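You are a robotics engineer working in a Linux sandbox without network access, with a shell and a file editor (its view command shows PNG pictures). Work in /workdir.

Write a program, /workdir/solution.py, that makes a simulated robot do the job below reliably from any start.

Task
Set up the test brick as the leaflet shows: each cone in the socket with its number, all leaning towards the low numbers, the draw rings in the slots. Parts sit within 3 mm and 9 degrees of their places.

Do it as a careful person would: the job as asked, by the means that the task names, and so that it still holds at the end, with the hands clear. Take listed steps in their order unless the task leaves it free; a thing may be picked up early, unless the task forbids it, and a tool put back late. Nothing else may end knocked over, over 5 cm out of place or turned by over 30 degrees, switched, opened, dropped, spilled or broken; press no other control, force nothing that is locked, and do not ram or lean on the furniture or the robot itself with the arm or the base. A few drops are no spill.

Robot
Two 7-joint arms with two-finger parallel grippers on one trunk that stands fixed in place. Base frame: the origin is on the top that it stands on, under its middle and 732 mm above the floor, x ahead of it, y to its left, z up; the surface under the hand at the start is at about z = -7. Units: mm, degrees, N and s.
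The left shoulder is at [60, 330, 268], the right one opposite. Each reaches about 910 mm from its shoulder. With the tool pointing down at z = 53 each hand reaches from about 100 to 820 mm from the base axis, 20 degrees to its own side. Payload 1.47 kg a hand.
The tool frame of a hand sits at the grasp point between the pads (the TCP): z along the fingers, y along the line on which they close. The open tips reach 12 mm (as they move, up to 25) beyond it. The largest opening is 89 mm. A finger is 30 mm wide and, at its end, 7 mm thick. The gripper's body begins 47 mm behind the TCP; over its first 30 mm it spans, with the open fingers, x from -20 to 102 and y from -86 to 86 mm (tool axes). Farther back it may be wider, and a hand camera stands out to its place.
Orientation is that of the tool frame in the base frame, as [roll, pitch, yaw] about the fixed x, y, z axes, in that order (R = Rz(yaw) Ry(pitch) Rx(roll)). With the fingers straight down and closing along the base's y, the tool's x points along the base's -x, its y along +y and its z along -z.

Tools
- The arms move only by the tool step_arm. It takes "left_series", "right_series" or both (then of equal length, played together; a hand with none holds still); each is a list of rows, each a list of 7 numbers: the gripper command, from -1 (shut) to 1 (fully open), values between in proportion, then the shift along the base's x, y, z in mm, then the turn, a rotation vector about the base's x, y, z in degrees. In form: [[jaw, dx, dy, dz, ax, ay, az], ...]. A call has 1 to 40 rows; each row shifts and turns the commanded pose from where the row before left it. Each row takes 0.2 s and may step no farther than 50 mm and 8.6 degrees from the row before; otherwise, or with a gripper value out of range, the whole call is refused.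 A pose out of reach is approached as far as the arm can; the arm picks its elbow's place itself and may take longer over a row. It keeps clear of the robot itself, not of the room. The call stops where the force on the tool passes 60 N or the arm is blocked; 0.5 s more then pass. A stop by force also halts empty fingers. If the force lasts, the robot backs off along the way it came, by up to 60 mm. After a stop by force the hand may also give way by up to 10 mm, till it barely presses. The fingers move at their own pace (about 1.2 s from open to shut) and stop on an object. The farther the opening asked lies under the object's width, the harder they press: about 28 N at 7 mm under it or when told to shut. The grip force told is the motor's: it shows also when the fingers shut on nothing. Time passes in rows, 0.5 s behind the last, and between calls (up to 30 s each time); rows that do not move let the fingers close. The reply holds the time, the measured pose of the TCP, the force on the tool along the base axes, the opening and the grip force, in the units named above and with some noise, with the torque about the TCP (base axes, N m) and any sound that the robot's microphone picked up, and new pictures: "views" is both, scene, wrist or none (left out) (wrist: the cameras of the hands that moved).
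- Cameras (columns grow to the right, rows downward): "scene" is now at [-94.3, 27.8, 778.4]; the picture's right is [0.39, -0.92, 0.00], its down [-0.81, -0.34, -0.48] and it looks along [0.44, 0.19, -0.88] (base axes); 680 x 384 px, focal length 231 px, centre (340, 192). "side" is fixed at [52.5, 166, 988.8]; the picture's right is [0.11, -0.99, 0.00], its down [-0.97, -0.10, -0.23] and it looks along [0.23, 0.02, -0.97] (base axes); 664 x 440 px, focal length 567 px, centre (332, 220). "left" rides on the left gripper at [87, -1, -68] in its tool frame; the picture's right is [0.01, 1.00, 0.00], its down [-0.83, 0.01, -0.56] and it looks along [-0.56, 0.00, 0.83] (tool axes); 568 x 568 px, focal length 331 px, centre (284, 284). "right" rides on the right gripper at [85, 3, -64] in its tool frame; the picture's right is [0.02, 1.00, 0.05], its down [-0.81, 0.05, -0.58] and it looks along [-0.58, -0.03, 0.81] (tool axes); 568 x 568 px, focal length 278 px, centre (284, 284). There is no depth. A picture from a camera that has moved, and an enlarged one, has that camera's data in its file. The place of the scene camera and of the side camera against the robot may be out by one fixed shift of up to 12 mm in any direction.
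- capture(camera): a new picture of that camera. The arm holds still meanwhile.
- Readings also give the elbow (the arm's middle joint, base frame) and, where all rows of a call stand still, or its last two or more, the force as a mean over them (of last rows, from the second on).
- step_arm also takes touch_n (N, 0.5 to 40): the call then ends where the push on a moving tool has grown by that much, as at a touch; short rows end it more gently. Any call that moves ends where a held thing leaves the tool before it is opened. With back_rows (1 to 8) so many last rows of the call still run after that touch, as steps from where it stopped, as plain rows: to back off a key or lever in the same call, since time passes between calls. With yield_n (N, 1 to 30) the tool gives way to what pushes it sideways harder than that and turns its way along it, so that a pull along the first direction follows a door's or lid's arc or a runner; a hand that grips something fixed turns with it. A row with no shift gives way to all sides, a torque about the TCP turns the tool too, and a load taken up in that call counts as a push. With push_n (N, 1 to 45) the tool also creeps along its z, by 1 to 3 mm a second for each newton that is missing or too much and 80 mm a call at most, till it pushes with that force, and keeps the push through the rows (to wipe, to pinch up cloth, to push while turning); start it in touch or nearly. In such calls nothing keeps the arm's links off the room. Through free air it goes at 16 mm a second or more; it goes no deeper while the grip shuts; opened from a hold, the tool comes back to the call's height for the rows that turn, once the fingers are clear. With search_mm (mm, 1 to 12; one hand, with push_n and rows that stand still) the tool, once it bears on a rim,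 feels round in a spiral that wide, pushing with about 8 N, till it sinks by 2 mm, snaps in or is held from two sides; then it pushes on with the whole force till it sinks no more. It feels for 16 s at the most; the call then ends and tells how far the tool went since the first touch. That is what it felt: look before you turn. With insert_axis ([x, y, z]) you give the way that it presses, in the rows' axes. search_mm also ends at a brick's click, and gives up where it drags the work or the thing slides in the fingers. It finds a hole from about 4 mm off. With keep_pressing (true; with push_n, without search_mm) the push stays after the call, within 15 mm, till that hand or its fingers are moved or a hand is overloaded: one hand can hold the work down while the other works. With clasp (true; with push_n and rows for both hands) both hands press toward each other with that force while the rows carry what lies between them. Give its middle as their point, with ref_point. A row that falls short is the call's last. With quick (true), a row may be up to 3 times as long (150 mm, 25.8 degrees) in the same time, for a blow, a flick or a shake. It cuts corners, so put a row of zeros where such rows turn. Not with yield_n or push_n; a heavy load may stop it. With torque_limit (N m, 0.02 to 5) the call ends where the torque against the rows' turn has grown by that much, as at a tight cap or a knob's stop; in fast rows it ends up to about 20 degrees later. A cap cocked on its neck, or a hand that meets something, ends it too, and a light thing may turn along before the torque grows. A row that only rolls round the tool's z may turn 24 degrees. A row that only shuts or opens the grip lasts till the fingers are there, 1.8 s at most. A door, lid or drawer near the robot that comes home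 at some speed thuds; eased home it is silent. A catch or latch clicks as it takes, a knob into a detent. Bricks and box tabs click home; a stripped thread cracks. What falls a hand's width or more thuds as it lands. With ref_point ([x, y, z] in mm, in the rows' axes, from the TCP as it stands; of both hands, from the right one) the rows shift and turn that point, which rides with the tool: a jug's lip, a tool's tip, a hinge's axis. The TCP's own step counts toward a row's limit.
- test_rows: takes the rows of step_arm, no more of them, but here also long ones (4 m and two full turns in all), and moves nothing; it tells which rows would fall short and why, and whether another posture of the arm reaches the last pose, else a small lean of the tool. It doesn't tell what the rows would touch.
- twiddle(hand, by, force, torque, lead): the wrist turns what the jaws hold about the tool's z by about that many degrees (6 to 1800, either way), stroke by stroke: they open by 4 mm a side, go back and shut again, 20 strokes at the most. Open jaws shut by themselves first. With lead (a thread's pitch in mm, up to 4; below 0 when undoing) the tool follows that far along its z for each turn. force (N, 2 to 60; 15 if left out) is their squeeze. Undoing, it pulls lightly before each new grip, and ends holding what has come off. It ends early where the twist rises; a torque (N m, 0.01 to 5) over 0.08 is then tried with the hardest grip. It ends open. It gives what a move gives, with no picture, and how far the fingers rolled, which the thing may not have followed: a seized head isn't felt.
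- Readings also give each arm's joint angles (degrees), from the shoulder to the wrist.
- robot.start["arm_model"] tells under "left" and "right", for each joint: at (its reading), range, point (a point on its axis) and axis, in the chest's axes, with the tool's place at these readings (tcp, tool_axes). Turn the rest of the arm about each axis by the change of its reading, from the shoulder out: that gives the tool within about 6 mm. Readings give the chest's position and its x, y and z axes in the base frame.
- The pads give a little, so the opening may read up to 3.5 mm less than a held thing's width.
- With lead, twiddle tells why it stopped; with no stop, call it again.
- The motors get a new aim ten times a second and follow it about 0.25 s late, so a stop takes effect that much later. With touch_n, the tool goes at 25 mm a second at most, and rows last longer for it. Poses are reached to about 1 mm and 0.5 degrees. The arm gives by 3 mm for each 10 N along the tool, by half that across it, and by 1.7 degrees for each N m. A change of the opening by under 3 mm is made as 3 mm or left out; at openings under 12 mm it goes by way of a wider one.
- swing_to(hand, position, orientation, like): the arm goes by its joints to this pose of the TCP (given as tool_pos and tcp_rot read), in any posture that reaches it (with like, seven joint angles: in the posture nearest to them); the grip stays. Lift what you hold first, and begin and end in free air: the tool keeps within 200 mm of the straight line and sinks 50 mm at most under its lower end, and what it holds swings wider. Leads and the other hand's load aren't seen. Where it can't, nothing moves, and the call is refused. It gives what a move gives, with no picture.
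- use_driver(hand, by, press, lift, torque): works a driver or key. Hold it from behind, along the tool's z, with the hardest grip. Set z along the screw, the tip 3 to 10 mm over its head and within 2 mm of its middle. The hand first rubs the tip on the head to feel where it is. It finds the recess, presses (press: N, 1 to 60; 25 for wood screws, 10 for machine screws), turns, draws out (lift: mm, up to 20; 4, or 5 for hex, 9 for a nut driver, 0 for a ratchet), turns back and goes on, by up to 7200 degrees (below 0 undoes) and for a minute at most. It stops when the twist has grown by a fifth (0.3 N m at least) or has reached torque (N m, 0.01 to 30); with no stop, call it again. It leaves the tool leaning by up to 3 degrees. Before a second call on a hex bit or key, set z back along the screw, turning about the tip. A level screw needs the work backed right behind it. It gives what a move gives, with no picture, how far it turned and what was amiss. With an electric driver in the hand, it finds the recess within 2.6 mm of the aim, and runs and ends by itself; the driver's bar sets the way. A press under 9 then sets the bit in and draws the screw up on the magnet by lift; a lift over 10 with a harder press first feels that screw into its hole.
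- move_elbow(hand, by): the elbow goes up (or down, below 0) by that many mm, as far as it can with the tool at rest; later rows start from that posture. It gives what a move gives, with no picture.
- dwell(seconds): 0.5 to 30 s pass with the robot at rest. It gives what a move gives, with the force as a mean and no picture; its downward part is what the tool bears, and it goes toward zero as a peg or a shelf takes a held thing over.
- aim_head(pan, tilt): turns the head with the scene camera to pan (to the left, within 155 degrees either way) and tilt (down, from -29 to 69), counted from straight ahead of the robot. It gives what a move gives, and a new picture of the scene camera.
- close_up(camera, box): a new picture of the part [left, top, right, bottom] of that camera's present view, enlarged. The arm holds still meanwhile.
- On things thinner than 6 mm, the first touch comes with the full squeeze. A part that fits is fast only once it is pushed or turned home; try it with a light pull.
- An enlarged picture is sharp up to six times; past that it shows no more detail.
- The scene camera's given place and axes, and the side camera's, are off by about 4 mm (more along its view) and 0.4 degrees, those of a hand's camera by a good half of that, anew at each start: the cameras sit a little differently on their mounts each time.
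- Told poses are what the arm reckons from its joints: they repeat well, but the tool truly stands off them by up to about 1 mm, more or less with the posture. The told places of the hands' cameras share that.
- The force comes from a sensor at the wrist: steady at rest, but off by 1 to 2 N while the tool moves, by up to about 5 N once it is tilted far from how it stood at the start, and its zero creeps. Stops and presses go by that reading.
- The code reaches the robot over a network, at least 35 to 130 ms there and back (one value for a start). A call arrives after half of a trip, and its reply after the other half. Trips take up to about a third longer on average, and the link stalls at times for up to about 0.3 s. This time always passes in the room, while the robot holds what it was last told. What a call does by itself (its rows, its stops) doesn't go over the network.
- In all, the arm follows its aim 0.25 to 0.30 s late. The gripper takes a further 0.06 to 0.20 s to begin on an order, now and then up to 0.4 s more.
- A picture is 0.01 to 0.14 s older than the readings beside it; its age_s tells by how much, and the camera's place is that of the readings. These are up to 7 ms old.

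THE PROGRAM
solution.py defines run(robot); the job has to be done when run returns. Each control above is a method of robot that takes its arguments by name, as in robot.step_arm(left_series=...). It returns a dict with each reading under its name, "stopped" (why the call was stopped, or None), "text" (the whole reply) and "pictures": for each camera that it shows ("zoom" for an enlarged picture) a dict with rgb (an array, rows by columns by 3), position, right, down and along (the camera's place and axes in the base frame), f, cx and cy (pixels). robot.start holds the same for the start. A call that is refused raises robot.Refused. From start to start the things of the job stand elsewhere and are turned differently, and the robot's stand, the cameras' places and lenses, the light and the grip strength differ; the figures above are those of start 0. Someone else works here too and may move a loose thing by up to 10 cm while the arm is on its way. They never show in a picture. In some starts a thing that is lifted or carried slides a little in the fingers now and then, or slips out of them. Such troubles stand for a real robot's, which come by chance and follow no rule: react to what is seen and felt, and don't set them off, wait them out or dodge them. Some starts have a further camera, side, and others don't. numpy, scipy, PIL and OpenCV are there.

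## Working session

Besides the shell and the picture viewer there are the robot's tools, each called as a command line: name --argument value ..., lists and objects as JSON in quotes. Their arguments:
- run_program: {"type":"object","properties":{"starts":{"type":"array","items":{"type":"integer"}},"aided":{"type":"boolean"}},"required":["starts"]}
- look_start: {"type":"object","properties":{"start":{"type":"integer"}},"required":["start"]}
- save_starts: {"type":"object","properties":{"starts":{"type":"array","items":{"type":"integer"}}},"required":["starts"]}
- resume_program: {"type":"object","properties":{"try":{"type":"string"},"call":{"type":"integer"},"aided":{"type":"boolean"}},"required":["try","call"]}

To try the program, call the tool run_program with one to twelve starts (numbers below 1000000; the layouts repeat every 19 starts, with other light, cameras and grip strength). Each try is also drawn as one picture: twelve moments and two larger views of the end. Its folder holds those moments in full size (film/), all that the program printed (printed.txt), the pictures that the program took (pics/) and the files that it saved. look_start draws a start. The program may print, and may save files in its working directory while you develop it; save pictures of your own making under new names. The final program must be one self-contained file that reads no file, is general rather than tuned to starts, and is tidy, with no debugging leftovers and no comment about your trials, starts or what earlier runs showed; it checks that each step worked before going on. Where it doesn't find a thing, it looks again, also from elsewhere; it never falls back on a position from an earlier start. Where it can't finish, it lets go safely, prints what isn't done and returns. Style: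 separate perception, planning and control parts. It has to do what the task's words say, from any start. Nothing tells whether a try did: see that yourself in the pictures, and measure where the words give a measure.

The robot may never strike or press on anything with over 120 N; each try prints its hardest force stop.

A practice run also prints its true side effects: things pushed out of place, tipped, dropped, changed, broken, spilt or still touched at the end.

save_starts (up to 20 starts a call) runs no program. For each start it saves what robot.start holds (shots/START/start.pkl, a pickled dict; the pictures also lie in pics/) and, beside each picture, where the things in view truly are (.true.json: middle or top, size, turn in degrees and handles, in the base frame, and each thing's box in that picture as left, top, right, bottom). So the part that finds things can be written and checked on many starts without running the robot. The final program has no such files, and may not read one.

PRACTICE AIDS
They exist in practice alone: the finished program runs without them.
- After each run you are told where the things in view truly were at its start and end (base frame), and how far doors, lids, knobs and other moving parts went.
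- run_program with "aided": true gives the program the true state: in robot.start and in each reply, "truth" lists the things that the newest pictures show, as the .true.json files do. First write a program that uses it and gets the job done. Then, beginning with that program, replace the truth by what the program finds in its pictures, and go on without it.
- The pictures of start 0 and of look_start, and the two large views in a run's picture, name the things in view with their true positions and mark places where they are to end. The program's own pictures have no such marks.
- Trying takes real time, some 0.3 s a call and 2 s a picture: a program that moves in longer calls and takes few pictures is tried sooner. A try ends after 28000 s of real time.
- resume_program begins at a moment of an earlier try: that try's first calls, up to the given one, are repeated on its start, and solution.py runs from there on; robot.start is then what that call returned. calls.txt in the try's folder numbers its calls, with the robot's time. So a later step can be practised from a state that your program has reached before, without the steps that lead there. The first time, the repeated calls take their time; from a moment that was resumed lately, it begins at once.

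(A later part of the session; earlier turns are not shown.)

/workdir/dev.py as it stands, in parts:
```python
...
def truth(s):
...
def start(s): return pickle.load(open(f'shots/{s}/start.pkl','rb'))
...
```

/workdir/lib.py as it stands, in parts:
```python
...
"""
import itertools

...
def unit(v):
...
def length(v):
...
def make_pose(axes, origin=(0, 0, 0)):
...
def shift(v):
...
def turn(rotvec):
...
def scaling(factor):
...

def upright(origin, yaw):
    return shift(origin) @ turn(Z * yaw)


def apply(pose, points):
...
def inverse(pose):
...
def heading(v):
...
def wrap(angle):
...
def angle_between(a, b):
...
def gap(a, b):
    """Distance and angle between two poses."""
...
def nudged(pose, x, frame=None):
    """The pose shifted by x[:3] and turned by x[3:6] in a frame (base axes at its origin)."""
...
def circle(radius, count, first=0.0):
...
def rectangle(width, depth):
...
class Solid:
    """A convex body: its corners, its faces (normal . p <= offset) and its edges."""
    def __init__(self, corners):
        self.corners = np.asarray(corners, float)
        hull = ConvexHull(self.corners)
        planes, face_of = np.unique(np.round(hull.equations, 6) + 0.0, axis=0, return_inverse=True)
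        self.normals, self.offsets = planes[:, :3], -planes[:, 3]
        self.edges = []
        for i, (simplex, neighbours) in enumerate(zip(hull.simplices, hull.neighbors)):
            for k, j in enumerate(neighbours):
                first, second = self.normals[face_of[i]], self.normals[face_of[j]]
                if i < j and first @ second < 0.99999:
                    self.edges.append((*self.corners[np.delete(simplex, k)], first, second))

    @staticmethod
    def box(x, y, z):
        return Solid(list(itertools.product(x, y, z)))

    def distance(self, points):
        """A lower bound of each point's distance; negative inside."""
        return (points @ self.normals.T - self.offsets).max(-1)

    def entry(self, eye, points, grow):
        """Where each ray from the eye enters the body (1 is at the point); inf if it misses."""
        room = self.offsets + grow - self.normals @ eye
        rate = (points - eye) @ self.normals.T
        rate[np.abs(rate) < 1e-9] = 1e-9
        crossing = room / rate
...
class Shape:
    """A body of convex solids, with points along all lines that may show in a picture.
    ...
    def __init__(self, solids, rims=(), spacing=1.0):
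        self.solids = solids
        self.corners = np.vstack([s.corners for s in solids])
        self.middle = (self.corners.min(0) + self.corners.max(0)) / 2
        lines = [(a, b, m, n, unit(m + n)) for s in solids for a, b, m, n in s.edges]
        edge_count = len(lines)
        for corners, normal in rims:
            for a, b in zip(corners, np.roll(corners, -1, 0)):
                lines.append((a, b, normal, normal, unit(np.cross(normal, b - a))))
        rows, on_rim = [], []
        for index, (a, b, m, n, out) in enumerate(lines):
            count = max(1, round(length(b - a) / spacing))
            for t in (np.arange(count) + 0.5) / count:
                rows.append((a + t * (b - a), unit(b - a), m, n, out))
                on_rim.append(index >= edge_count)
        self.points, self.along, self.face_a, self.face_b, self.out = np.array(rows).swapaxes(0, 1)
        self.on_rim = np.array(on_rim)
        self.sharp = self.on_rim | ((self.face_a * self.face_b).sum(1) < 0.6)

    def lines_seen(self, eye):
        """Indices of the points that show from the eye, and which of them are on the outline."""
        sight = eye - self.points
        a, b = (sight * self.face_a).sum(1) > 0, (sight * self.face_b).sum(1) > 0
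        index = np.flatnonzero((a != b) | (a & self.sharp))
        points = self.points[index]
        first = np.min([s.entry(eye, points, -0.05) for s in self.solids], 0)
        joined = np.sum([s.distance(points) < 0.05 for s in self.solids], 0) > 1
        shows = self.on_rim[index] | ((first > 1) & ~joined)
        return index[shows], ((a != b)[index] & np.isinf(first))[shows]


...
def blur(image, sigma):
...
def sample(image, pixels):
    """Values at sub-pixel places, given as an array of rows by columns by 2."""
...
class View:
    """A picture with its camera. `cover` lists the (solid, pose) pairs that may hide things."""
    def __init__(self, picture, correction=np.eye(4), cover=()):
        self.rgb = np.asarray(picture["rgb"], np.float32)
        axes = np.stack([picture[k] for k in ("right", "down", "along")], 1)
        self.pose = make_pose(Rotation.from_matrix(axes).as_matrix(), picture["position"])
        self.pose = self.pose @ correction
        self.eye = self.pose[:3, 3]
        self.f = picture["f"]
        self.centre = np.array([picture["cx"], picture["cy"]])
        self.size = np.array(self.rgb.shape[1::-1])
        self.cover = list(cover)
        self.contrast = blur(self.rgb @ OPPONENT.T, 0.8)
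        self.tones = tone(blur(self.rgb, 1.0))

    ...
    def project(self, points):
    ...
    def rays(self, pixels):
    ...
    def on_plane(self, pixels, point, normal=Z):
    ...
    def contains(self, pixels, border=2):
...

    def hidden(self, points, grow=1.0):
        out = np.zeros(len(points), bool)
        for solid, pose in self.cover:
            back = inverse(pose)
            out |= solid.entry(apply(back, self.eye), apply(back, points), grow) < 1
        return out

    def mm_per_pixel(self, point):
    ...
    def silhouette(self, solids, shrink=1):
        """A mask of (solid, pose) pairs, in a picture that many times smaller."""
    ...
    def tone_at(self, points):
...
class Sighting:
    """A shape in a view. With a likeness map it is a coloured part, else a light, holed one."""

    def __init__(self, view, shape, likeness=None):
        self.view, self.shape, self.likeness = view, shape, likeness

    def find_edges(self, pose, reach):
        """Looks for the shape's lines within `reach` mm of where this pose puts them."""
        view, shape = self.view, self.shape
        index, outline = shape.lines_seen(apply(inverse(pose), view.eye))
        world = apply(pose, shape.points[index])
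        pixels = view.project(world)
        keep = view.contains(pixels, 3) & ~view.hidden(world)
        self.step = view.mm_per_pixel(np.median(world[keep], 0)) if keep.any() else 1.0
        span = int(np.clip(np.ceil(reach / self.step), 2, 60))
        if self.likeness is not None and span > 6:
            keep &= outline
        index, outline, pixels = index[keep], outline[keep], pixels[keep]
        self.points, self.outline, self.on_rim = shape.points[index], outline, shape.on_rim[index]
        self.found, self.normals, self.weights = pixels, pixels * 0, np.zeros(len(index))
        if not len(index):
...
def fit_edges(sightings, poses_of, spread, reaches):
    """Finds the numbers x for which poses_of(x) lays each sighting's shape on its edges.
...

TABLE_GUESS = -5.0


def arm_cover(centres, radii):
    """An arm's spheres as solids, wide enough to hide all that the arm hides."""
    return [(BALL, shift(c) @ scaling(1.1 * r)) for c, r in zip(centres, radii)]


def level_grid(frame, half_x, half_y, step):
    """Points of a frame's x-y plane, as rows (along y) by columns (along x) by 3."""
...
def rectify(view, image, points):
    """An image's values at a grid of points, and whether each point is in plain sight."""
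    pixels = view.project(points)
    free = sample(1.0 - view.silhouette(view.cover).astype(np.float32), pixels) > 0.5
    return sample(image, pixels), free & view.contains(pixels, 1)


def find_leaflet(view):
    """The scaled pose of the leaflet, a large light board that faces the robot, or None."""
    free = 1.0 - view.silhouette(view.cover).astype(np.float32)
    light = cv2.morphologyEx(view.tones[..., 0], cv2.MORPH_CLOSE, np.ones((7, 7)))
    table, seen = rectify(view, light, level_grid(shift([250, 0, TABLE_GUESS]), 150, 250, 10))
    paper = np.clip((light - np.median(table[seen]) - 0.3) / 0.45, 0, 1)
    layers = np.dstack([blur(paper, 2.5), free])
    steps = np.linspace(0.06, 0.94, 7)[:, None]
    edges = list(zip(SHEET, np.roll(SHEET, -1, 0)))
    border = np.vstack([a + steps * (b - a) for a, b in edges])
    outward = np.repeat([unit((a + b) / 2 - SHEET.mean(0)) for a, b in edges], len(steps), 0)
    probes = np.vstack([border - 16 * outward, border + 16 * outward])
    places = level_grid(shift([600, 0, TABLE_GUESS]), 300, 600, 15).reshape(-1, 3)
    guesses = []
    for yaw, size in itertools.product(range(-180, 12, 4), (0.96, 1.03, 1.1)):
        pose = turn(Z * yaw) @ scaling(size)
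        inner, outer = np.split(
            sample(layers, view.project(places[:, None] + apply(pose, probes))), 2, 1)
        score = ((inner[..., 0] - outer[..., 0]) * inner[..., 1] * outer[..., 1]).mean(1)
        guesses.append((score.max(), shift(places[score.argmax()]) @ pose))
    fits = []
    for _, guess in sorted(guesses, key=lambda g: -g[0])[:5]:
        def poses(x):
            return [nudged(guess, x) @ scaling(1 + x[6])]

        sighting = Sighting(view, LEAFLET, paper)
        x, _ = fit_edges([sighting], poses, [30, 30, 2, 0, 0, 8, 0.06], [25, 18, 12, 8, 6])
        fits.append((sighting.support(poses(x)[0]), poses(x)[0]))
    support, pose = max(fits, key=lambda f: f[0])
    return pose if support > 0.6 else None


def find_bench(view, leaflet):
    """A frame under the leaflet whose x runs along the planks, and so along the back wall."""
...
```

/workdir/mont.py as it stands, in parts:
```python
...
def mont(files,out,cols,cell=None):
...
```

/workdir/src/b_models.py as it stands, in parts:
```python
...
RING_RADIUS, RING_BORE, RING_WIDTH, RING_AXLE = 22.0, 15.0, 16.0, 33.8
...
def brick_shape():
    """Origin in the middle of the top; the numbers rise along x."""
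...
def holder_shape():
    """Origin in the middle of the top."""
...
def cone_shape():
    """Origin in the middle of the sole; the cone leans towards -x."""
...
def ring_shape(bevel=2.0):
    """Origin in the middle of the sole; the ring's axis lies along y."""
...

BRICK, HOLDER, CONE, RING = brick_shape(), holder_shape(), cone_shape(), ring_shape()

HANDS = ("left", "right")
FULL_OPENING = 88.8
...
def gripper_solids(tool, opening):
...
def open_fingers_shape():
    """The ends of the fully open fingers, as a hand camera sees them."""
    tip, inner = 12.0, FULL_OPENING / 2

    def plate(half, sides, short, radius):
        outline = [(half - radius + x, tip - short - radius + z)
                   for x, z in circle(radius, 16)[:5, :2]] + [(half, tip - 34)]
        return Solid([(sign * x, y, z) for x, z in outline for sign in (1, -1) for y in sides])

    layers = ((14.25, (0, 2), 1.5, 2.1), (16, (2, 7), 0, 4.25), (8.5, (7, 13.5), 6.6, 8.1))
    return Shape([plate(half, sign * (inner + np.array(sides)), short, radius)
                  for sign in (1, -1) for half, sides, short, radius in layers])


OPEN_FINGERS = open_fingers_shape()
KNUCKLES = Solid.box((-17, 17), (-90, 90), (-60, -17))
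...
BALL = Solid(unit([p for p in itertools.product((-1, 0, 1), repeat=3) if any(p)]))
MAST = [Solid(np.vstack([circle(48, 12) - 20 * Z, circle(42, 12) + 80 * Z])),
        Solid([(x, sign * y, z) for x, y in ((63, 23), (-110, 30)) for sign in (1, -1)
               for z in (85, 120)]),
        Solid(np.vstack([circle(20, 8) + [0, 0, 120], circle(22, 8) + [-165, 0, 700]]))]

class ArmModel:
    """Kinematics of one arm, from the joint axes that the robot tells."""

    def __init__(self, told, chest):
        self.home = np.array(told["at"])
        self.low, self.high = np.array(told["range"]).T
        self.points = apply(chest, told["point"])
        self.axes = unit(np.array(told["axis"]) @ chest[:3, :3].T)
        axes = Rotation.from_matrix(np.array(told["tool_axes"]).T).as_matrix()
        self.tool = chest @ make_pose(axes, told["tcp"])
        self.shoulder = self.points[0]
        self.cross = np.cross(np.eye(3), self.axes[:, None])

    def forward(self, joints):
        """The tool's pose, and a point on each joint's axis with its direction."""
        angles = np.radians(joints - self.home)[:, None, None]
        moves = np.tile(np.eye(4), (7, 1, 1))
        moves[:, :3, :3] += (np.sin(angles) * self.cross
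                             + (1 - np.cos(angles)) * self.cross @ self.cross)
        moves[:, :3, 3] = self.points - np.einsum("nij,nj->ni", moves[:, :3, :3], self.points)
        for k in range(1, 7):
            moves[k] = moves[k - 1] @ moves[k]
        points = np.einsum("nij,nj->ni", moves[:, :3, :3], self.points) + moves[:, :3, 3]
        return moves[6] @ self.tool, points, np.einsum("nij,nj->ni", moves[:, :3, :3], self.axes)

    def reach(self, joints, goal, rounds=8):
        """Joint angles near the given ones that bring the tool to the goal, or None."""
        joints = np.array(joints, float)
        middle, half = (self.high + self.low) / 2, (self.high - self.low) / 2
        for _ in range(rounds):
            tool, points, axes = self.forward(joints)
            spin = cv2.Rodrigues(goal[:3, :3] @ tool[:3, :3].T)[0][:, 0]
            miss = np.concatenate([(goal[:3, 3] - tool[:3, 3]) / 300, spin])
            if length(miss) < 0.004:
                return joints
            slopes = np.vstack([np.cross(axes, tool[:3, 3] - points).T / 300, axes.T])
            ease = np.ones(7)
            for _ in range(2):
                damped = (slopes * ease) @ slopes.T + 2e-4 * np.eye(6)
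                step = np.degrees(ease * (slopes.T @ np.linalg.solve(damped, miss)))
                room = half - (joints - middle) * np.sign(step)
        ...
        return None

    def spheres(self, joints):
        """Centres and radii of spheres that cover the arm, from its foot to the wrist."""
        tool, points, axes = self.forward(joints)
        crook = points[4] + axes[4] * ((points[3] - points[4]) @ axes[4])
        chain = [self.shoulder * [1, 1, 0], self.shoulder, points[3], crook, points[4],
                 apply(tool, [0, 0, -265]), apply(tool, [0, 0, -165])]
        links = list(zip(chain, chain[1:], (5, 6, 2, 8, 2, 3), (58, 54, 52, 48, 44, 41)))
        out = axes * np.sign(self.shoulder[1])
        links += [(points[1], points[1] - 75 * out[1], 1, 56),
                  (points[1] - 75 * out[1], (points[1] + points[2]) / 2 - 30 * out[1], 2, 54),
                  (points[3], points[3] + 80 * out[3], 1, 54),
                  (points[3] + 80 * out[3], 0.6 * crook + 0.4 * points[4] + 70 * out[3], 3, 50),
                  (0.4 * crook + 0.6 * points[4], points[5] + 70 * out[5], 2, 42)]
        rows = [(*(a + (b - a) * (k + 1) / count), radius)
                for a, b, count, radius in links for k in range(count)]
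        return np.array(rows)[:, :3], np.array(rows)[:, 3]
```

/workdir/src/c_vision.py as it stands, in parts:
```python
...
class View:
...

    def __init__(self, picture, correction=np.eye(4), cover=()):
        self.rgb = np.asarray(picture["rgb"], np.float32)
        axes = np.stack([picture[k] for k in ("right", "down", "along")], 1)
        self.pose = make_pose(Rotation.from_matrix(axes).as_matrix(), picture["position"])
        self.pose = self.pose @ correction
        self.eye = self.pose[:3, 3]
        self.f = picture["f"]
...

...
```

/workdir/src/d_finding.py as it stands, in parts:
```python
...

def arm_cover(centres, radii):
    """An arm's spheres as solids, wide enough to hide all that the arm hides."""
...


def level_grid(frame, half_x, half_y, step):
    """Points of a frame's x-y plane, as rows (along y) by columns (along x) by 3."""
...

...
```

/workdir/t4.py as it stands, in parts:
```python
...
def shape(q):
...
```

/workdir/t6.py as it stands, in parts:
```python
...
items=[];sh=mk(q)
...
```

View /workdir/v/m2.png

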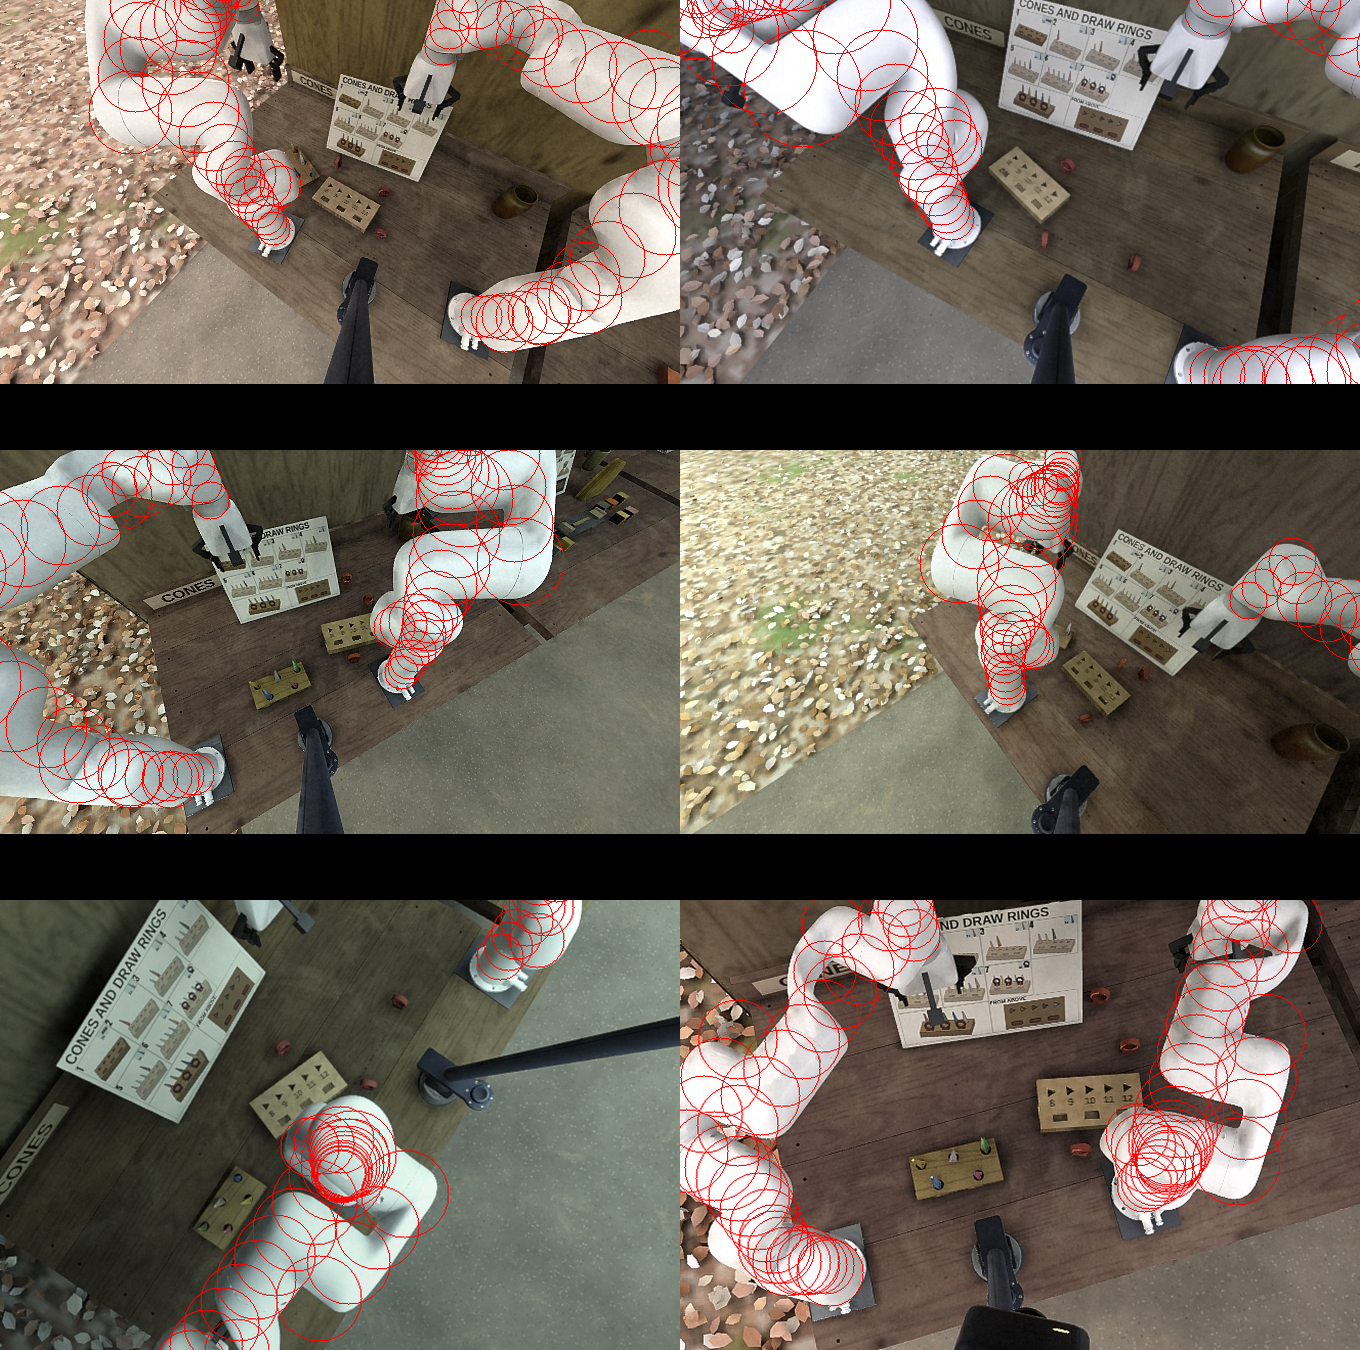

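```bash
cd /workdir && python3 t8.py 27 26 31
```

```text
27 [0.69, 0.68, 0.68, 0.75, 0.93]
26 [0.9, 0.9, 0.9, 0.9, 0.9]
31 [0.88, 0.88, 0.88, 0.88, 0.88]
```

View /workdir/v/m.png

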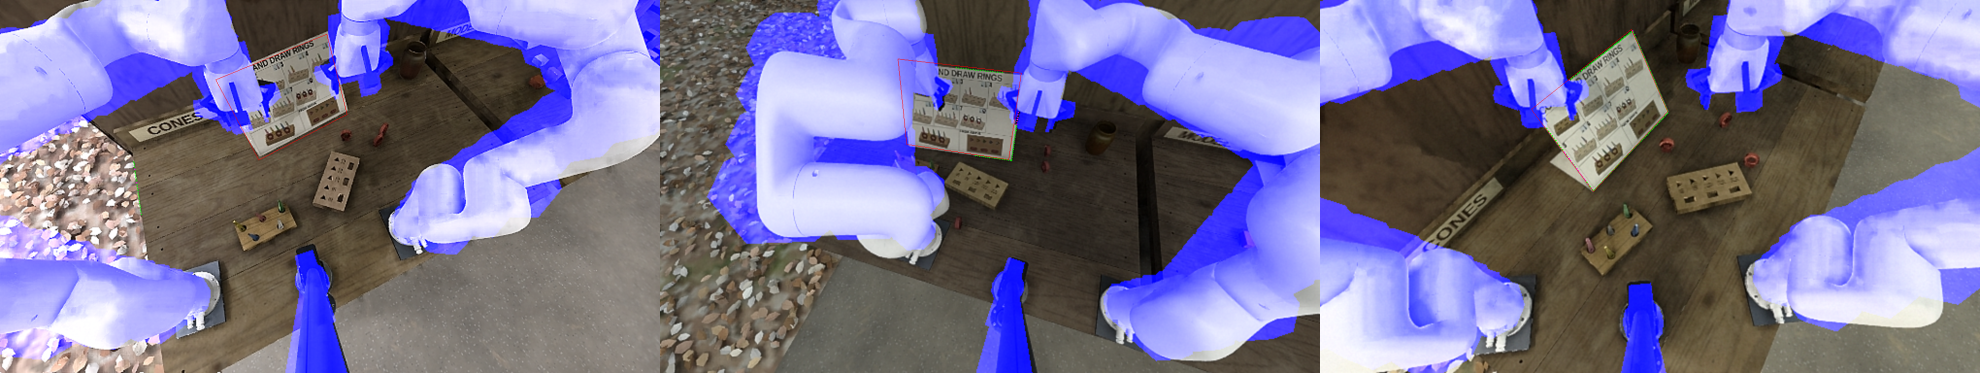

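```bash
cd /workdir && python3 - <<'E'
s=open('src/d_finding.py').read()
s=s.replace("""    free = 1.0 - view.silhouette(view.cover).astype(np.float32)
    light = cv2.morph""","""    light = cv2.morph""")
s=s.replace("np.dstack([blur(paper, 2.5), free])","np.dstack([blur(paper, 2.5), view.free])")
s=s.replace("((inner[..., 0] - outer[..., 0]) *","((inner[..., 0] - 1.5 * outer[..., 0]) *")
s=s.replace("""    free = sample(1.0 - view.silhouette(view.cover).astype(np.float32), pixels) > 0.5
    return sample(image, pixels), free & view.contains(pixels, 1)""","""    return sample(image, pixels), sample(view.free, pixels) > 0.5""")
s=s.replace("""        fits.append((sighting.support(poses(x)[0]), poses(x)[0]))
    support, pose = max(fits, key=lambda f: f[0])
    return pose if support > 0.6 else None""","""        support = sighting.support(poses(x)[0])
        fits.append((support * sighting.outline.sum(), support, poses(x)[0]))
    count, support, pose = max(fits, key=lambda f: f[0])
    return pose if support > 0.6 and count > 55 else None""")
open('src/d_finding.py','w').write(s)

s=open('src/c_vision.py').read()
s=s.replace("""        self.cover = list(cover)
""","""        self.cover = self.in_frame(cover)
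        self.free = np.pad(1 - self.silhouette(self.cover)[1:-1, 1:-1], 1).astype(np.float32)
""")
s=s.replace("""    def hidden(self, points, grow=1.0):
        out = np.zeros(len(points), bool)
        for solid, pose in self.cover:
            back = inverse(pose)
            out |= solid.entry(apply(back, self.eye), apply(back, points), grow) < 1
        return out
""","""    def in_frame(self, solids):
        \"\"\"Those of the (solid, pose) pairs that reach into the picture.\"\"\"
        corners = self.rays(self.size * [[0, 0], [1, 0], [1, 1], [0, 1]])
        inward = np.vstack([np.cross(corners, np.roll(corners, -1, 0)), self.pose[:3, 2]])
        return [(solid, pose) for solid, pose in solids
                if ((apply(pose, solid.corners) - self.eye) @ inward.T).max(0).min() > 0]

    def hidden(self, points, others=()):
        out = np.zeros(len(points), bool)
        for solid, pose in [*self.cover, *others]:
            back = inverse(pose)
            out |= solid.entry(apply(back, self.eye), apply(back, points), 1 / size_of(pose)) < 1
        return out
""")
s=s.replace('''    """A shape in a view. With a likeness map it is a coloured part, else a light, holed one."""

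    def __init__(self, view, shape, likeness=None):
        self.view, self.shape, self.likeness = view, shape, likeness
''','''    """A shape in a view, among `others` that may hide it.

    With a likeness map it is a coloured part, without one a light block with dark holes.
    """

    def __init__(self, view, shape, likeness=None, others=()):
        self.view, self.shape, self.likeness = view, shape, likeness
        self.others = view.in_frame(others)
''').replace("~view.hidden(world)","~view.hidden(world, self.others)")
open('src/c_vision.py','w').write(s)

s=open('src/a_geometry.py').read()
s=s.replace('''def upright(origin, yaw):''','''def size_of(pose):
    return length(pose[:3, 0])


def rigid(pose):
    return pose @ scaling(1 / size_of(pose))


def upright(origin, yaw):''')
s=s.replace('''                    self.edges.append((*self.corners[np.delete(simplex, k)], first, second))
''','''                    self.edges.append((*self.corners[np.delete(simplex, k)], first, second))
        between = [np.linspace(a, b, min(int(length(b - a) / 8) + 2, 8))[1:-1]
                   for a, b, _, _ in self.edges]
        self.skeleton = np.vstack([self.corners, *between])
''')
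s=s.replace('''    def distance(self, points):
        """A lower bound''','''    @staticmethod
    def pillar(radius, bottom, top):
        return Solid(np.vstack([circle(radius, 12) + bottom, circle(radius, 12) + top]))

    def distance(self, points):
        """A lower bound''')
s=s.replace('''    def lines_seen(self, eye):''','''    def placed(self, pose):
        return [(solid, pose) for solid in self.solids]

    def lines_seen(self, eye):''')
open('src/a_geometry.py','w').write(s)

s=open('src/b_models.py').read()
a=s.index("MAST = [");b=s.index("class ArmModel")
s=s[:a]+'''MAST = [Solid.pillar(48, [0, 0, -20], [0, 0, 85]), Solid.box((-110, 63), (-25, 25), (85, 120)),
        Solid.pillar(21, [0, 0, 120], [-165, 0, 700])]


'''+s[b:]
a=s.index("    def reach(self");b=s.index("    def spheres(self")
s=s[:a]+'''    def stance(self, pose):
        """A tool pose as bearing, reach, height, two tilts and a twist, seen from the shoulder."""
        offset = pose[:3, 3] - self.shoulder
        local = turn(-Z * heading(offset)) @ pose
        tilt = unit(np.cross(-Z, local[:3, 2])) * angle_between(-Z, local[:3, 2])
        twist = heading((turn(-tilt) @ local)[:3, 0])
        return np.array([heading(offset), length(offset[:2]), pose[2, 3], *tilt[:2], twist])

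    def pose(self, stance):
        bearing, reach, height, roll, pitch, twist = stance
        return (upright(self.shoulder * [1, 1, 0], bearing) @ shift([reach, 0, height])
                @ turn([roll, pitch, 0]) @ turn(Z * twist) @ turn(X * 180))

    def posture(self, goal, near=None):
        """Joint angles that bring the tool to the goal with the elbow up, or None."""
        if near is None:
            bearing, *_, twist = self.stance(goal) * self.axes[0, 2]
            near = [bearing, 0, 0, 80, 0, 80, -twist]
        joints = np.array(near, float)
        for _ in range(14):
            tool, points, axes = self.forward(joints)
            spin = cv2.Rodrigues(goal[:3, :3] @ tool[:3, :3].T)[0][:, 0]
            miss = np.concatenate([(goal[:3, 3] - tool[:3, 3]) / 300, spin])
            if length(miss) < 0.004:
                return joints
            slopes = np.vstack([np.cross(axes, tool[:3, 3] - points).T / 300, axes.T])
            slopes[:, 2] = 0
            step = np.degrees(slopes.T @ np.linalg.solve(slopes @ slopes.T + 5e-4 * np.eye(6), miss))
            step *= min(1, 25 / np.abs(step).max())
            joints = np.clip(joints + step, self.low + 3, self.high - 3)
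        return None

'''+s[b:]
open('src/b_models.py','w').write(s)
E
sh build.sh; python3 t7.py 27 26 31 8 7 12; python3 - <<'E'
import sys;sys.path.insert(0,'/workdir')
from dev import *
from lib import *
import time
d=start(0)
for h in HANDS:
    M=ArmModel(d['arm_model'][h],shift([0,0,268]));P,R=tool(d,h);T=make_pose(R,P)
    t=time.time();print(M.stance(T),gap(M.pose(M.stance(T)),T),M.posture(T),time.time()-t)
for q in ([0,130,50,0,0,0],[0,160,50,0,0,0],[0,200,50,0,0,0],[0,280,330,0,0,0],[0,700,50,0,0,90],[0,720,50,0,0,90],[0,700,170,0,0,90],[0,870,50,0,-40,90],[0,870,50,0,-50,0],[0,870,170,0,-50,0],[0,400,50,45,0,90],[0,250,50,30,-30,90]):
    print(q,M.posture(M.pose(q)))
for s in range(38):
    for t in truth(s):
        if t['tilt']: print(s,t)
for s in (13,32): print([(t['name'],t['centre'],t['yaw']) for t in truth(s) if t['name']!='firing cone'])
E
```

```text
27 [11.41 -2.69] 0.4 -2 -82.1 1.9
26 [ -5.83 -15.43] 0.4 -6 -86.6 2.0
31 [-2.61 -2.38] -1.0 -5 -39.0 1.8
8 [-16.69  -4.74] 0.2 -8 -82.3 2.0
7 [-1.33 -0.72] 0.4 -7 -86.6 1.7
12 [-11.54  -2.01] -0.7 -2 -38.7 2.1
[ 25.09 400.48 337.7    0.    -0.   154.91] (5.684341886080802e-14, 1.601659176514026e-14) [-25.09 -15.2    0.   114.68   0.    80.51 154.91] 0.0018019676208496094
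[ 41.23 534.81 327.5   -0.07  -0.08 138.67] (5.684341886080802e-14, 1.9983968199587412e-13) [  41.26   11.12    0.     87.13   -0.06   81.68 -138.63] 0.0007154941558837891
[0, 130, 50, 0, 0, 0] None
[0, 160, 50, 0, 0, 0] None
[0, 200, 50, 0, 0, 0] None
[0, 280, 330, 0, 0, 0] [ -0.   -38.99   0.   133.99   0.    85.01   0.01]
[0, 700, 50, 0, 0, 90] [ -0.    60.09   0.    54.47   0.    65.44 -90.  ]
[0, 720, 50, 0, 0, 90] [ -0.    70.08   0.    36.23   0.    73.69 -90.  ]
[0, 700, 170, 0, 0, 90] [ -0.    56.99   0.    40.37   0.    82.65 -90.  ]
[0, 870, 50, 0, -40, 90] None
[0, 870, 50, 0, -50, 0] [-0.01 81.74  0.   38.88 -0.01  9.39  0.01]
[0, 870, 170, 0, -50, 0] [-0.   65.4   0.   49.15 -0.   15.45  0.01]
[0, 400, 50, 45, 0, 90] [ -19.77   18.73    0.    131.48   49.95   60.22 -147.39]
[0, 250, 50, 30, -30, 90] None
[('draw ring', [913.0, -162.0, 26.0], 74.0), ('draw ring', [541.0, 66.0, 26.0], -160.0), ('draw ring', [812.0, -157.0, 26.0], -118.0), ('test brick', [611.0, -128.0, 14.0], 37.0), ('cone holder', [323.0, 28.0, 7.0], 6.0), ('leaflet', [685.0, 204.0, 136.0], -15.0)]
[('draw ring', [913.0, -162.0, 26.0], 74.0), ('draw ring', [541.0, 66.0, 26.0], -160.0), ('draw ring', [812.0, -157.0, 26.0], -118.0), ('cone holder', [323.0, 28.0, 7.0], 6.0), ('leaflet', [685.0, 204.0, 136.0], -15.0), ('test brick', [611.0, -128.0, 14.0], 37.0)]
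```

```bash
cd /workdir && python3 - <<'E'
s=open('src/b_models.py').read()
s=s.replace('''class ArmModel:
    """Kinematics of one arm, from the joint axes that the robot tells."""

    def __init__(self, told, chest):
        self.home''','''class Arm:
    """One arm: its kinematics, its camera, and its state at the latest reading."""

    def __init__(self, name, start):
        self.name = name
        told = start["arm_model"][name]
        chest = make_pose(np.array(start["chest axes"]).T, start["chest position"])
        self.home''')
s=s.replace('''        axes = Rotation.from_matrix(np.array(told["tool_axes"]).T).as_matrix()
        self.tool = chest @ make_pose(axes, told["tcp"])
''','''        self.home_tool = squared(chest @ make_pose(np.array(told["tool_axes"]).T, told["tcp"]))
''').replace("moves[6] @ self.tool","moves[6] @ self.home_tool")
s=s.replace('''        self.cross = np.cross(np.eye(3), self.axes[:, None])
''','''        self.cross = np.cross(np.eye(3), self.axes[:, None])
        self.read(start)
        self.camera = inverse(self.tool) @ camera_pose(start["pictures"][name])
        self.correction = None
        self.load = []

    def read(self, reply):
        axes = Rotation.from_euler("xyz", reply[self.name + "_tcp_rot"], degrees=True).as_matrix()
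        self.tool = make_pose(axes, reply[self.name + "_tool_pos"])
        self.joints = np.array(reply[self.name + "_joint angles"], float)
        self.opening = min(reply[self.name + "_opening"], FULL_OPENING)
        self.force = np.array(reply[self.name + "_ft_force"], float)
''')
s=s.replace('''class Arm:''','''def camera_pose(picture):
    axes = np.stack([picture[k] for k in ("right", "down", "along")], 1)
    return squared(make_pose(axes, picture["position"]))


class Arm:''')
a=s.index("    def spheres(self")
s=s[:a]+'''    def spheres(self, joints):
        """Centres and radii of spheres that cover the arm, from the shoulder to the wrist."""
        tool, points, axes = self.forward(joints)
        shoulder, upper, elbow, wrist = points[1:5]
        crook = wrist + axes[4] * ((elbow - wrist) @ axes[4])
        chain = [shoulder, elbow, crook, wrist, apply(tool, [0, 0, -265]), apply(tool, [0, 0, -165])]
        links = list(zip(chain, chain[1:], (6, 2, 8, 2, 3), (54, 52, 48, 44, 41)))
        out = axes * np.sign(self.shoulder[1])
        links += [(shoulder, shoulder - 75 * out[1], 1, 56),
                  (shoulder - 75 * out[1], (shoulder + upper) / 2 - 30 * out[1], 2, 54),
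                  (elbow, elbow + 80 * out[3], 1, 54),
                  (elbow + 80 * out[3], 0.6 * crook + 0.4 * wrist + 70 * out[3], 3, 50),
                  (0.4 * crook + 0.6 * wrist, wrist + 70 * out[5], 2, 42)]
        rows = np.array([(*(a + (b - a) * (k + 1) / count), radius)
                         for a, b, count, radius in links for k in range(count)])
        return rows[:, :3], rows[:, 3]

    def column(self):
        return COLUMN, shift(self.shoulder * [1, 1, 0])

    def solids(self):
        """The arm as it stands, without the hand."""
        balls = zip(*self.spheres(self.joints))
        return [self.column()] + [(BALL, shift(c) @ scaling(1.1 * r)) for c, r in balls]
'''
s=s.replace("MAST = [","COLUMN = Solid.pillar(64, [0, 0, -20], [0, 0, 320])\nMAST = [")
open('src/b_models.py','w').write(s)
s=open('src/a_geometry.py').read()
s=s.replace('''def rigid(pose):
    return pose @ scaling(1 / size_of(pose))
''','''def squared(pose):
    """The pose with unit axes at exact right angles."""
    axes = Rotation.from_matrix(pose[:3, :3] / size_of(pose)).as_matrix()
    return make_pose(axes, pose[:3, 3])
''')
open('src/a_geometry.py','w').write(s)
s=open('src/c_vision.py').read()
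s=s.replace('''    def __init__(self, picture, correction=np.eye(4), cover=()):''','''    def __init__(self, picture, correction=None, cover=()):''')
s=s.replace('''        axes = np.stack([picture[k] for k in ("right", "down", "along")], 1)
        self.pose = make_pose(Rotation.from_matrix(axes).as_matrix(), picture["position"])
        self.pose = self.pose @ correction
''','''        self.pose = camera_pose(picture) @ (np.eye(4) if correction is None else correction)
''')
open('src/c_vision.py','w').write(s)
s=open('src/d_finding.py').read()
a=s.index("def arm_cover");b=s.index("def level_grid")
s=s[:a]+s[b:]
open('src/d_finding.py','w').write(s)
E
cat t6.py; python3 - <<'E'
import pickle
L=pickle.load(open('/workdir/runs/004_start0/log.pkl','rb'))
print({k:(v if k not in('rgb','truth','read') else '') for k,v in L[0].items()})
E
sed -n 1,12p runs/004_start0/calls.txt | cut -c1-200
```

```text
from dev import *
import lib
from lib import *
def plate(half,y,z0,z1,r):
    arc=circle(r,16)[:5,:2]
    return Solid([(s*(half-r+a),yy,z1-r+b) for a,b in arc for s in(1,-1) for yy in y]+[(s*half,yy,z0) for s in(1,-1) for yy in y])
def mk(q):
    w,tip,h1,d1,r1,h2,t1,t2,r2,h3,t3,d3,r3=q
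    so=[]
    for s in(1,-1):
        so+=[plate(h1,(s*w,s*(w+t1)),tip-34,tip-d1,r1),plate(h2,(s*(w+t1),s*(w+t2)),tip-34,tip,r2),plate(h3,(s*(w+t2),s*(w+t3)),tip-34,tip-d3,r3)]
    sh=Shape(so,spacing=1.0);k=sh.points[:,2]>tip-28
    for a in('points','along','face_a','face_b','out','on_rim','sharp'): setattr(sh,a,getattr(sh,a)[k])
    sh.sharp[:]=False
    return sh
q=np.array([44.4,12,15,1,3,16,2,7,4,9,13.5,9,8.])
items=[];sh=mk(q)
for s in range(20):
    d=start(s)
    for h in HANDS:
        P,R=tool(d,h);T=make_pose(R,P);v=View(d['pictures'][h])
        c=v.tone_at(apply(T,[[x,y,z] for x in(-5,5) for y in(-45,45) for z in(-5,-15)]))
        like=np.clip(1-(v.tones[...,0]-c[0])/.7,0,1)
        g=Sighting(v,sh,like);f=lambda x:[T@shift(x)]
        x,e=fit_edges([g],f,[3,3,3],[7,5,3,2,1,.7]);items.append([g,T,x])
def cost(q,show=False):
    sh=mk(q);c=0;xs=[]
    for it in items[::1 if show else 2]:
        s,T,x0=it;s.shape=sh;f=lambda x:[T@shift(x0+x)]
        x,e=fit_edges([s],f,[3,3,3],[.7]);m=s.misses(f(x)[0]);c+=(s.weights*np.minimum(abs(m),1.5))[s.outline].sum()/s.weights[s.outline].sum();xs.append(np.r_[x0+x,s.support(f(x)[0])])
        if show: it[2]=x0+x
    if show: xs=np.array(xs);print('mean',xs.mean(0),'sd',xs.std(0),'min sup',xs[:,3].min(),'start0 left',xs[0],e)
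    return c
cost(q,True);c=cost(q)
for st in (.5,.25,.15):
    for k in range(2,13):
        for sg in(1,-1):
            while True:
                q2=q.copy();q2[k]+=sg*st;c2=cost(q2)
                if c2<c:q,c=q2,c2
                else:break
    print(q,c);cost(q,True);c=cost(q)
C,sc,b=pickle.load(open('cal0.pkl','rb'));g,T,x=items[0]
M=inverse(T)@g.view.pose@inverse(C)@inverse(g.view.pose)@T;print('brick cal',M[:3,3])
print(np.array([inverse(g.view.pose)[:3,:3]@T[:3,:3]@x for g,T,x in items]).T)
{'position': array([276.2, 506.2, 132.8]), 'right': array([0.8085, 0.566 , 0.1614]), 'down': array([ 0.4012, -0.7306,  0.5527]), 'along': array([ 0.4307, -0.382 , -0.8177]), 'f': 850.8, 'cx': 269.9, 'cy': 192.8, 'age_s': 0.018, 'rgb': '', 'tag': 'pre0', 'cam': 'left', 'read': '', 'truth': '', 'H': array([[ 5.79214159e-16,  1.00000000e+00,  1.39980750e-17,
         8.52651283e-14],
       [ 9.86451276e-01, -4.52437062e-16,  1.64054500e-01,
        -4.17175623e+00],
       [ 1.64054500e-01, -7.43527514e-17, -9.86451276e-01,
         6.39880158e+01],
       [ 0.00000000e+00,  0.00000000e+00,  0.00000000e+00,
         1.00000000e+00]])}
1 2.0 s step_arm
2 4.5 s step_arm
3 6.7 s step_arm
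4 9.3 s step_arm
5 10.7 s step_arm
6 12.6 s step_arm
7 12.7 s close_up
8 14.3 s step_arm
9 14.4 s close_up
10 15.7 s step_arm
11 17.1 s step_arm
12 20.9 s step_arm
```

```bash
cd /workdir && python3 - <<'E'
s=open('src/c_vision.py').read()
s=s.replace("def __init__(self, picture, correction=None, cover=()):","def __init__(self, picture, offset=(0, 0, 0), cover=()):")
s=s.replace("camera_pose(picture) @ (np.eye(4) if correction is None else correction)","shift(offset) @ camera_pose(picture)")
open('src/c_vision.py','w').write(s)
s=open('src/b_models.py').read()
s=s.replace('''    return Shape([plate(half, sign * (inner + np.array(sides)), short, radius)
                  for sign in (1, -1) for half, sides, short, radius in layers])
''','''    shape = Shape([plate(half, sign * (inner + np.array(sides)), short, radius)
                   for sign in (1, -1) for half, sides, short, radius in layers])
    shape.sharp[:] = False
    return shape
''')
s=s.replace('''BRICK, HOLDER, CONE, RING = brick_shape(), holder_shape(), cone_shape(), ring_shape()
''','''def resting(shape, down):
    """The shape lying on z = 0, on that face of its hull which points most nearly `down`."""
    hull = Solid(shape.corners)
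    face = np.argmax(hull.normals @ down)
    normal = hull.normals[face]
    return shift(Z * hull.offsets[face]) @ turn(unit(np.cross(normal, -Z)) * angle_between(normal, -Z))


BRICK, HOLDER, CONE, RING = brick_shape(), holder_shape(), cone_shape(), ring_shape()
RESTS = {CONE: [resting(CONE, d) for d in (-Z, [-1, 0, -0.07], [5, 8.66, 1.3], [5, -8.66, 1.3])],
         RING: [resting(RING, d) for d in (-Z, Y, [1, 0, -0.22])]}
BOUNDS = {CONE: CONE.solids,
          RING: [Solid([(x, y, z + RING_AXLE) for x, z, _ in circle(RING_RADIUS + 0.5, 12)
                        for y in (-RING_WIDTH / 2, RING_WIDTH / 2)]), RING.solids[1]]}
''')
s=s.replace("        self.correction = None\n","        self.lens = View(start[\"pictures\"][name]).lens\n        self.correction = None\n") if 0 else s
open('src/b_models.py','w').write(s)
E
cat >> src/d_finding.py <<'E'


def calibrate(view, tool):
    """By how much, in tool axes, a hand camera sits off its told place; None if unclear."""
    pads = [(x, y, z) for x in (-5, 5) for y in (-45, 45) for z in (-5, -15)]
    dark = np.clip(1 - (view.tones[..., 0] - view.tone_at(apply(tool, pads))[0]) / 0.7, 0, 1)
    sighting = Sighting(view, OPEN_FINGERS, dark, [(KNUCKLES, tool)])
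    x, _ = fit_edges([sighting], lambda x: [tool @ shift(x)], [3, 3, 3], [7, 5, 3, 2, 1, 0.7])
    return -x if sighting.support(tool @ shift(x)) > 0.6 else None


def lightness(view):
    """Bright where the picture is light or yellowish, as the brick and the holder are."""
    return view.tones @ np.float32([1, 0, 0.6])


def block_pattern(shape, points):
    """1 where these points of its top's plane lie on a block, 0 in its holes and round it."""
    on_top = np.all(np.abs(points[..., :2]) < shape.corners.max(0)[:2], -1)
    for corners, _ in shape.rims:
        inward = np.cross(Z, np.roll(corners, -1, 0) - corners)
        on_top &= (points @ inward.T - (corners * inward).sum(1)).min(-1) < 0
    return on_top.astype(np.float32)


def block_match(view, shape, pose, others=()):
    """From 0 to 1, how plainly the view shows a block's outline and holes at this pose."""
    sighting = Sighting(view, shape, None, others)
    sighting.find_edges(pose, 2.5)
    return min(sighting.support(pose), sighting.support(pose, sighting.on_rim))


def fit_block(view, shape, guess, doubt, rise, others=()):
    """Refines a block's pose, which may be off by `doubt` sideways and `rise` in height."""
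    sighting = Sighting(view, shape, None, others)
    reaches = [r for r in (12, 8, 5, 3) if r <= 2 * doubt] + [2, 1, 0.6]
    x, _ = fit_edges([sighting], lambda x: [nudged(guess, x)],
                     [doubt, doubt, rise, 0, 0, doubt / 2], reaches)
    pose = nudged(guess, x)
    return Match(block_match(view, shape, pose, others), pose)


def find_block(view, shape, area, scale, others=()):
    """The best match for the brick or the holder anywhere round the level frame `area`."""
    step = 3.0
    top = area @ shift(-Z * shape.corners[:, 2].min() * scale)
    points = level_grid(top, *SEARCH_AREA, step)
    light, seen = rectify(view, blur(lightness(view), 1.0), points)
    if seen.sum() < 500:
        return NO_MATCH
    light = np.clip(light - np.percentile(light[seen], 35), 0, 0.7) * seen + 0.2 * ~seen
    patch = level_grid(np.eye(4), 150, 150, step) / scale
    best, best_yaw = np.full(seen.shape, -1.0), np.zeros(seen.shape)
    for yaw in range(0, 180, 5):
        local = np.abs(apply(turn(-Z * yaw), patch)[..., :2]) - shape.corners.max(0)[:2]
        inside, around = local.max(-1) < 0, np.abs(local.max(-1) - 16) < 12
        score = cv2.filter2D(np.float32(light), -1, inside / inside.sum() - around / around.sum())
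        best_yaw[score > best] = yaw
        best = np.maximum(best, score)
    matches = [NO_MATCH]
    for _ in range(4):
        peak = np.unravel_index(best.argmax(), best.shape)
        if best[peak] < 0.08:
            break
        guess = upright(points[peak], heading(area[:3, 0]) + best_yaw[peak]) @ scaling(scale)
        matches += [fit_block(view, shape, guess @ turn(Z * flip), 8, 15, others) for flip in (0, 180)]
        best[np.linalg.norm(points - points[peak], axis=-1) < 70] = -1
    match = best_of(matches)
    if match.pose is None:
        return match
    middle = view.on_plane(view.project(match.pose[:3, 3]), top[:3, 3])
    return Match(match.quality, make_pose(match.pose[:3, :3], middle))
E
python3 - <<'E'
s=open('/workdir/src/d_finding.py').read()
s=s.replace("TABLE_GUESS = -5.0\n",'''TABLE_GUESS = -5.0
SEARCH_AREA = (620, 450)
Match = collections.namedtuple("Match", "quality pose")
NO_MATCH = Match(0.0, None)


def best_of(matches):
    return max(matches, key=lambda match: match.quality, default=NO_MATCH)
''')
open('/workdir/src/d_finding.py','w').write(s)
s=open('/workdir/src/a_geometry.py').read()
s=s.replace("import itertools","import collections\nimport itertools").replace("        self.solids = solids\n","        self.solids, self.rims = solids, rims\n")
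open('/workdir/src/a_geometry.py','w').write(s)
E
cat > t7.py <<'E'
from dev import *
from lib import *
import time,sys
def cover(d,own=None):
    c=[(m,np.eye(4)) for m in MAST]
    for h in HANDS:
        a=Arm(h,d);c+=([a.column()]+gripper_solids(a.tool,a.opening)[:-1]) if h==own else a.solids()+gripper_solids(a.tool,a.opening)
    return c
if __name__=='__main__':
  B={}
  for s in map(int,sys.argv[1:]):
    d=start(s)
    v=View(d['pictures']['scene'],cover=cover(d));t=time.time()
    P=find_leaflet(v);L=[t for t in truth(s) if t['name']=='leaflet'][0]
    if P is None: print(s,'none');continue
    b=find_bench(v,P);B[s]=(P,b)
    if length(P[:2,3]-L['centre'][:2])>18: print(s,P[:2,3]-L['centre'][:2],round(heading(P[:3,0])-L['yaw'],1),round(length(P[:3,0])*410-L['size'][0]),round(heading(b[:3,0]),1),round(time.time()-t,1))
  pickle.dump(B,open('bench.pkl','wb'))
E
cat > t10.py <<'E'
from t7 import *
B=pickle.load(open('bench.pkl','rb'))
for s in map(int,sys.argv[2:]):
    d=start(s);v=View(d['pictures'][sys.argv[1]],cover=cover(d));out=f'{s:2d}'
    for n,sh in(('test brick',BRICK),('cone holder',HOLDER)):
        t=time.time();m=find_block(v,sh,B[s][1]@shift([0,-250,0]),1.0);T=[t for t in truth(s) if t['name']==n]
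        if m.pose is None or not T: out+=' none';continue
        out+=f" | {m.quality:.2f} {length(m.pose[:2,3]-T[0]['centre'][:2]):4.0f} {wrap(heading(m.pose[:3,0])-T[0]['yaw']):6.1f} {time.time()-t:.1f}s"
    print(out)
E
sh build.sh; python3 t7.py $(seq 0 37); python3 t10.py side $(seq 0 18)
```

```text
 0 | 0.83    5   -0.2 0.9s | 0.33  245  -50.1 0.7s
 1 | 1.00    9   -0.2 0.9s | 0.28  525 -126.5 0.7s
 2 | 1.00    6   -0.2 0.7s | 0.76    6    0.0 0.6s
 3 | 0.98    6    0.4 1.1s | 0.48    9   -0.3 0.8s
 4 | 0.88    2   -0.2 1.0s | 0.26  223  144.6 0.8s
 5 | 0.81    6   -0.4 0.8s | 0.31  344   98.0 0.6s
 6 | 0.35  298 -166.2 1.0s | 0.31  274 -101.0 0.8s
 7 | 0.39  394  111.9 0.9s | 0.24  469   92.1 0.6s
 8 | 0.88    9   -0.2 1.1s | 0.38  366   96.2 0.8s
 9 | 0.93    9   -0.4 0.9s | 0.29  352  109.1 0.7s
10 | 0.99    6   -0.0 1.3s | 0.35  396   78.6 0.9s
11 | 0.29  587  115.6 0.9s | 0.28  504  -21.6 0.7s
12 | 0.29  573  -55.7 0.9s | 0.31  283 -123.6 0.7s
13 | 0.85    4    0.5 0.6s | 0.24  344   31.5 0.5s
14 | 1.00    3    0.6 1.0s | 0.33  321  147.6 0.8s
15 | 1.00   10   -0.2 1.1s | 0.42  356  -77.0 0.8s
16 | 0.36  447   -5.0 0.9s | 0.36  213  -81.9 0.7s
17 | 1.00    6   -0.4 0.8s none
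18 | 0.97    7   -0.0 1.1s | 0.31  482  -59.9 0.8s
```

```bash
cd /workdir && cat > t11.py <<'E'
from t7 import *
import lib
B=pickle.load(open('bench.pkl','rb'));ims=[]
fb=lib.fit_block;rec=[]
def spy(v,sh,g,*a):
    m=fb(v,sh,g,*a);rec.append((g,m));return m
lib.fit_block=spy
for s,sh in ((1,HOLDER),(4,HOLDER),(8,HOLDER),(10,HOLDER),(6,BRICK),(12,BRICK)):
    d=start(s);v=View(d['pictures']['side'],cover=cover(d));rec.clear()
    m=find_block(v,sh,B[s][1]@shift([0,-250,0]),1.0)
    im=v.rgb.astype(np.uint8);im[v.free==0,2]=255
    top=rectangle(*(2*sh.corners.max(0)[:2]))
    for g,m in rec:
        cv2.polylines(im,[v.project(apply(g,top)).astype(np.int32)],True,(255,0,0))
        cv2.polylines(im,[v.project(apply(m.pose,top)).astype(np.int32)],True,(0,255,0))
    print([round(m.quality,2) for g,m in rec]);ims.append(im)
mont(ims,'v/m.png',3)
E
python3 t11.py
```

```text
[0.18, 0.08, 0.23, 0.13, 0.17, 0.28, 0.18, 0.12]
[0.16, 0.21, 0.2, 0.1, 0.15, 0.21, 0.21, 0.26]
[0.19, 0.33, 0.38, 0.23, 0.16, 0.18, 0.06, 0.25]
[0.06, 0.09, 0.15, 0.16, 0.17, 0.33, 0.35, 0.06]
[0.22, 0.33, 0.28, 0.35, 0.16, 0.15, 0.19, 0.17]
[0.04, 0.12, 0.05, 0.07, 0.09, 0.13, 0.13, 0.29]
```

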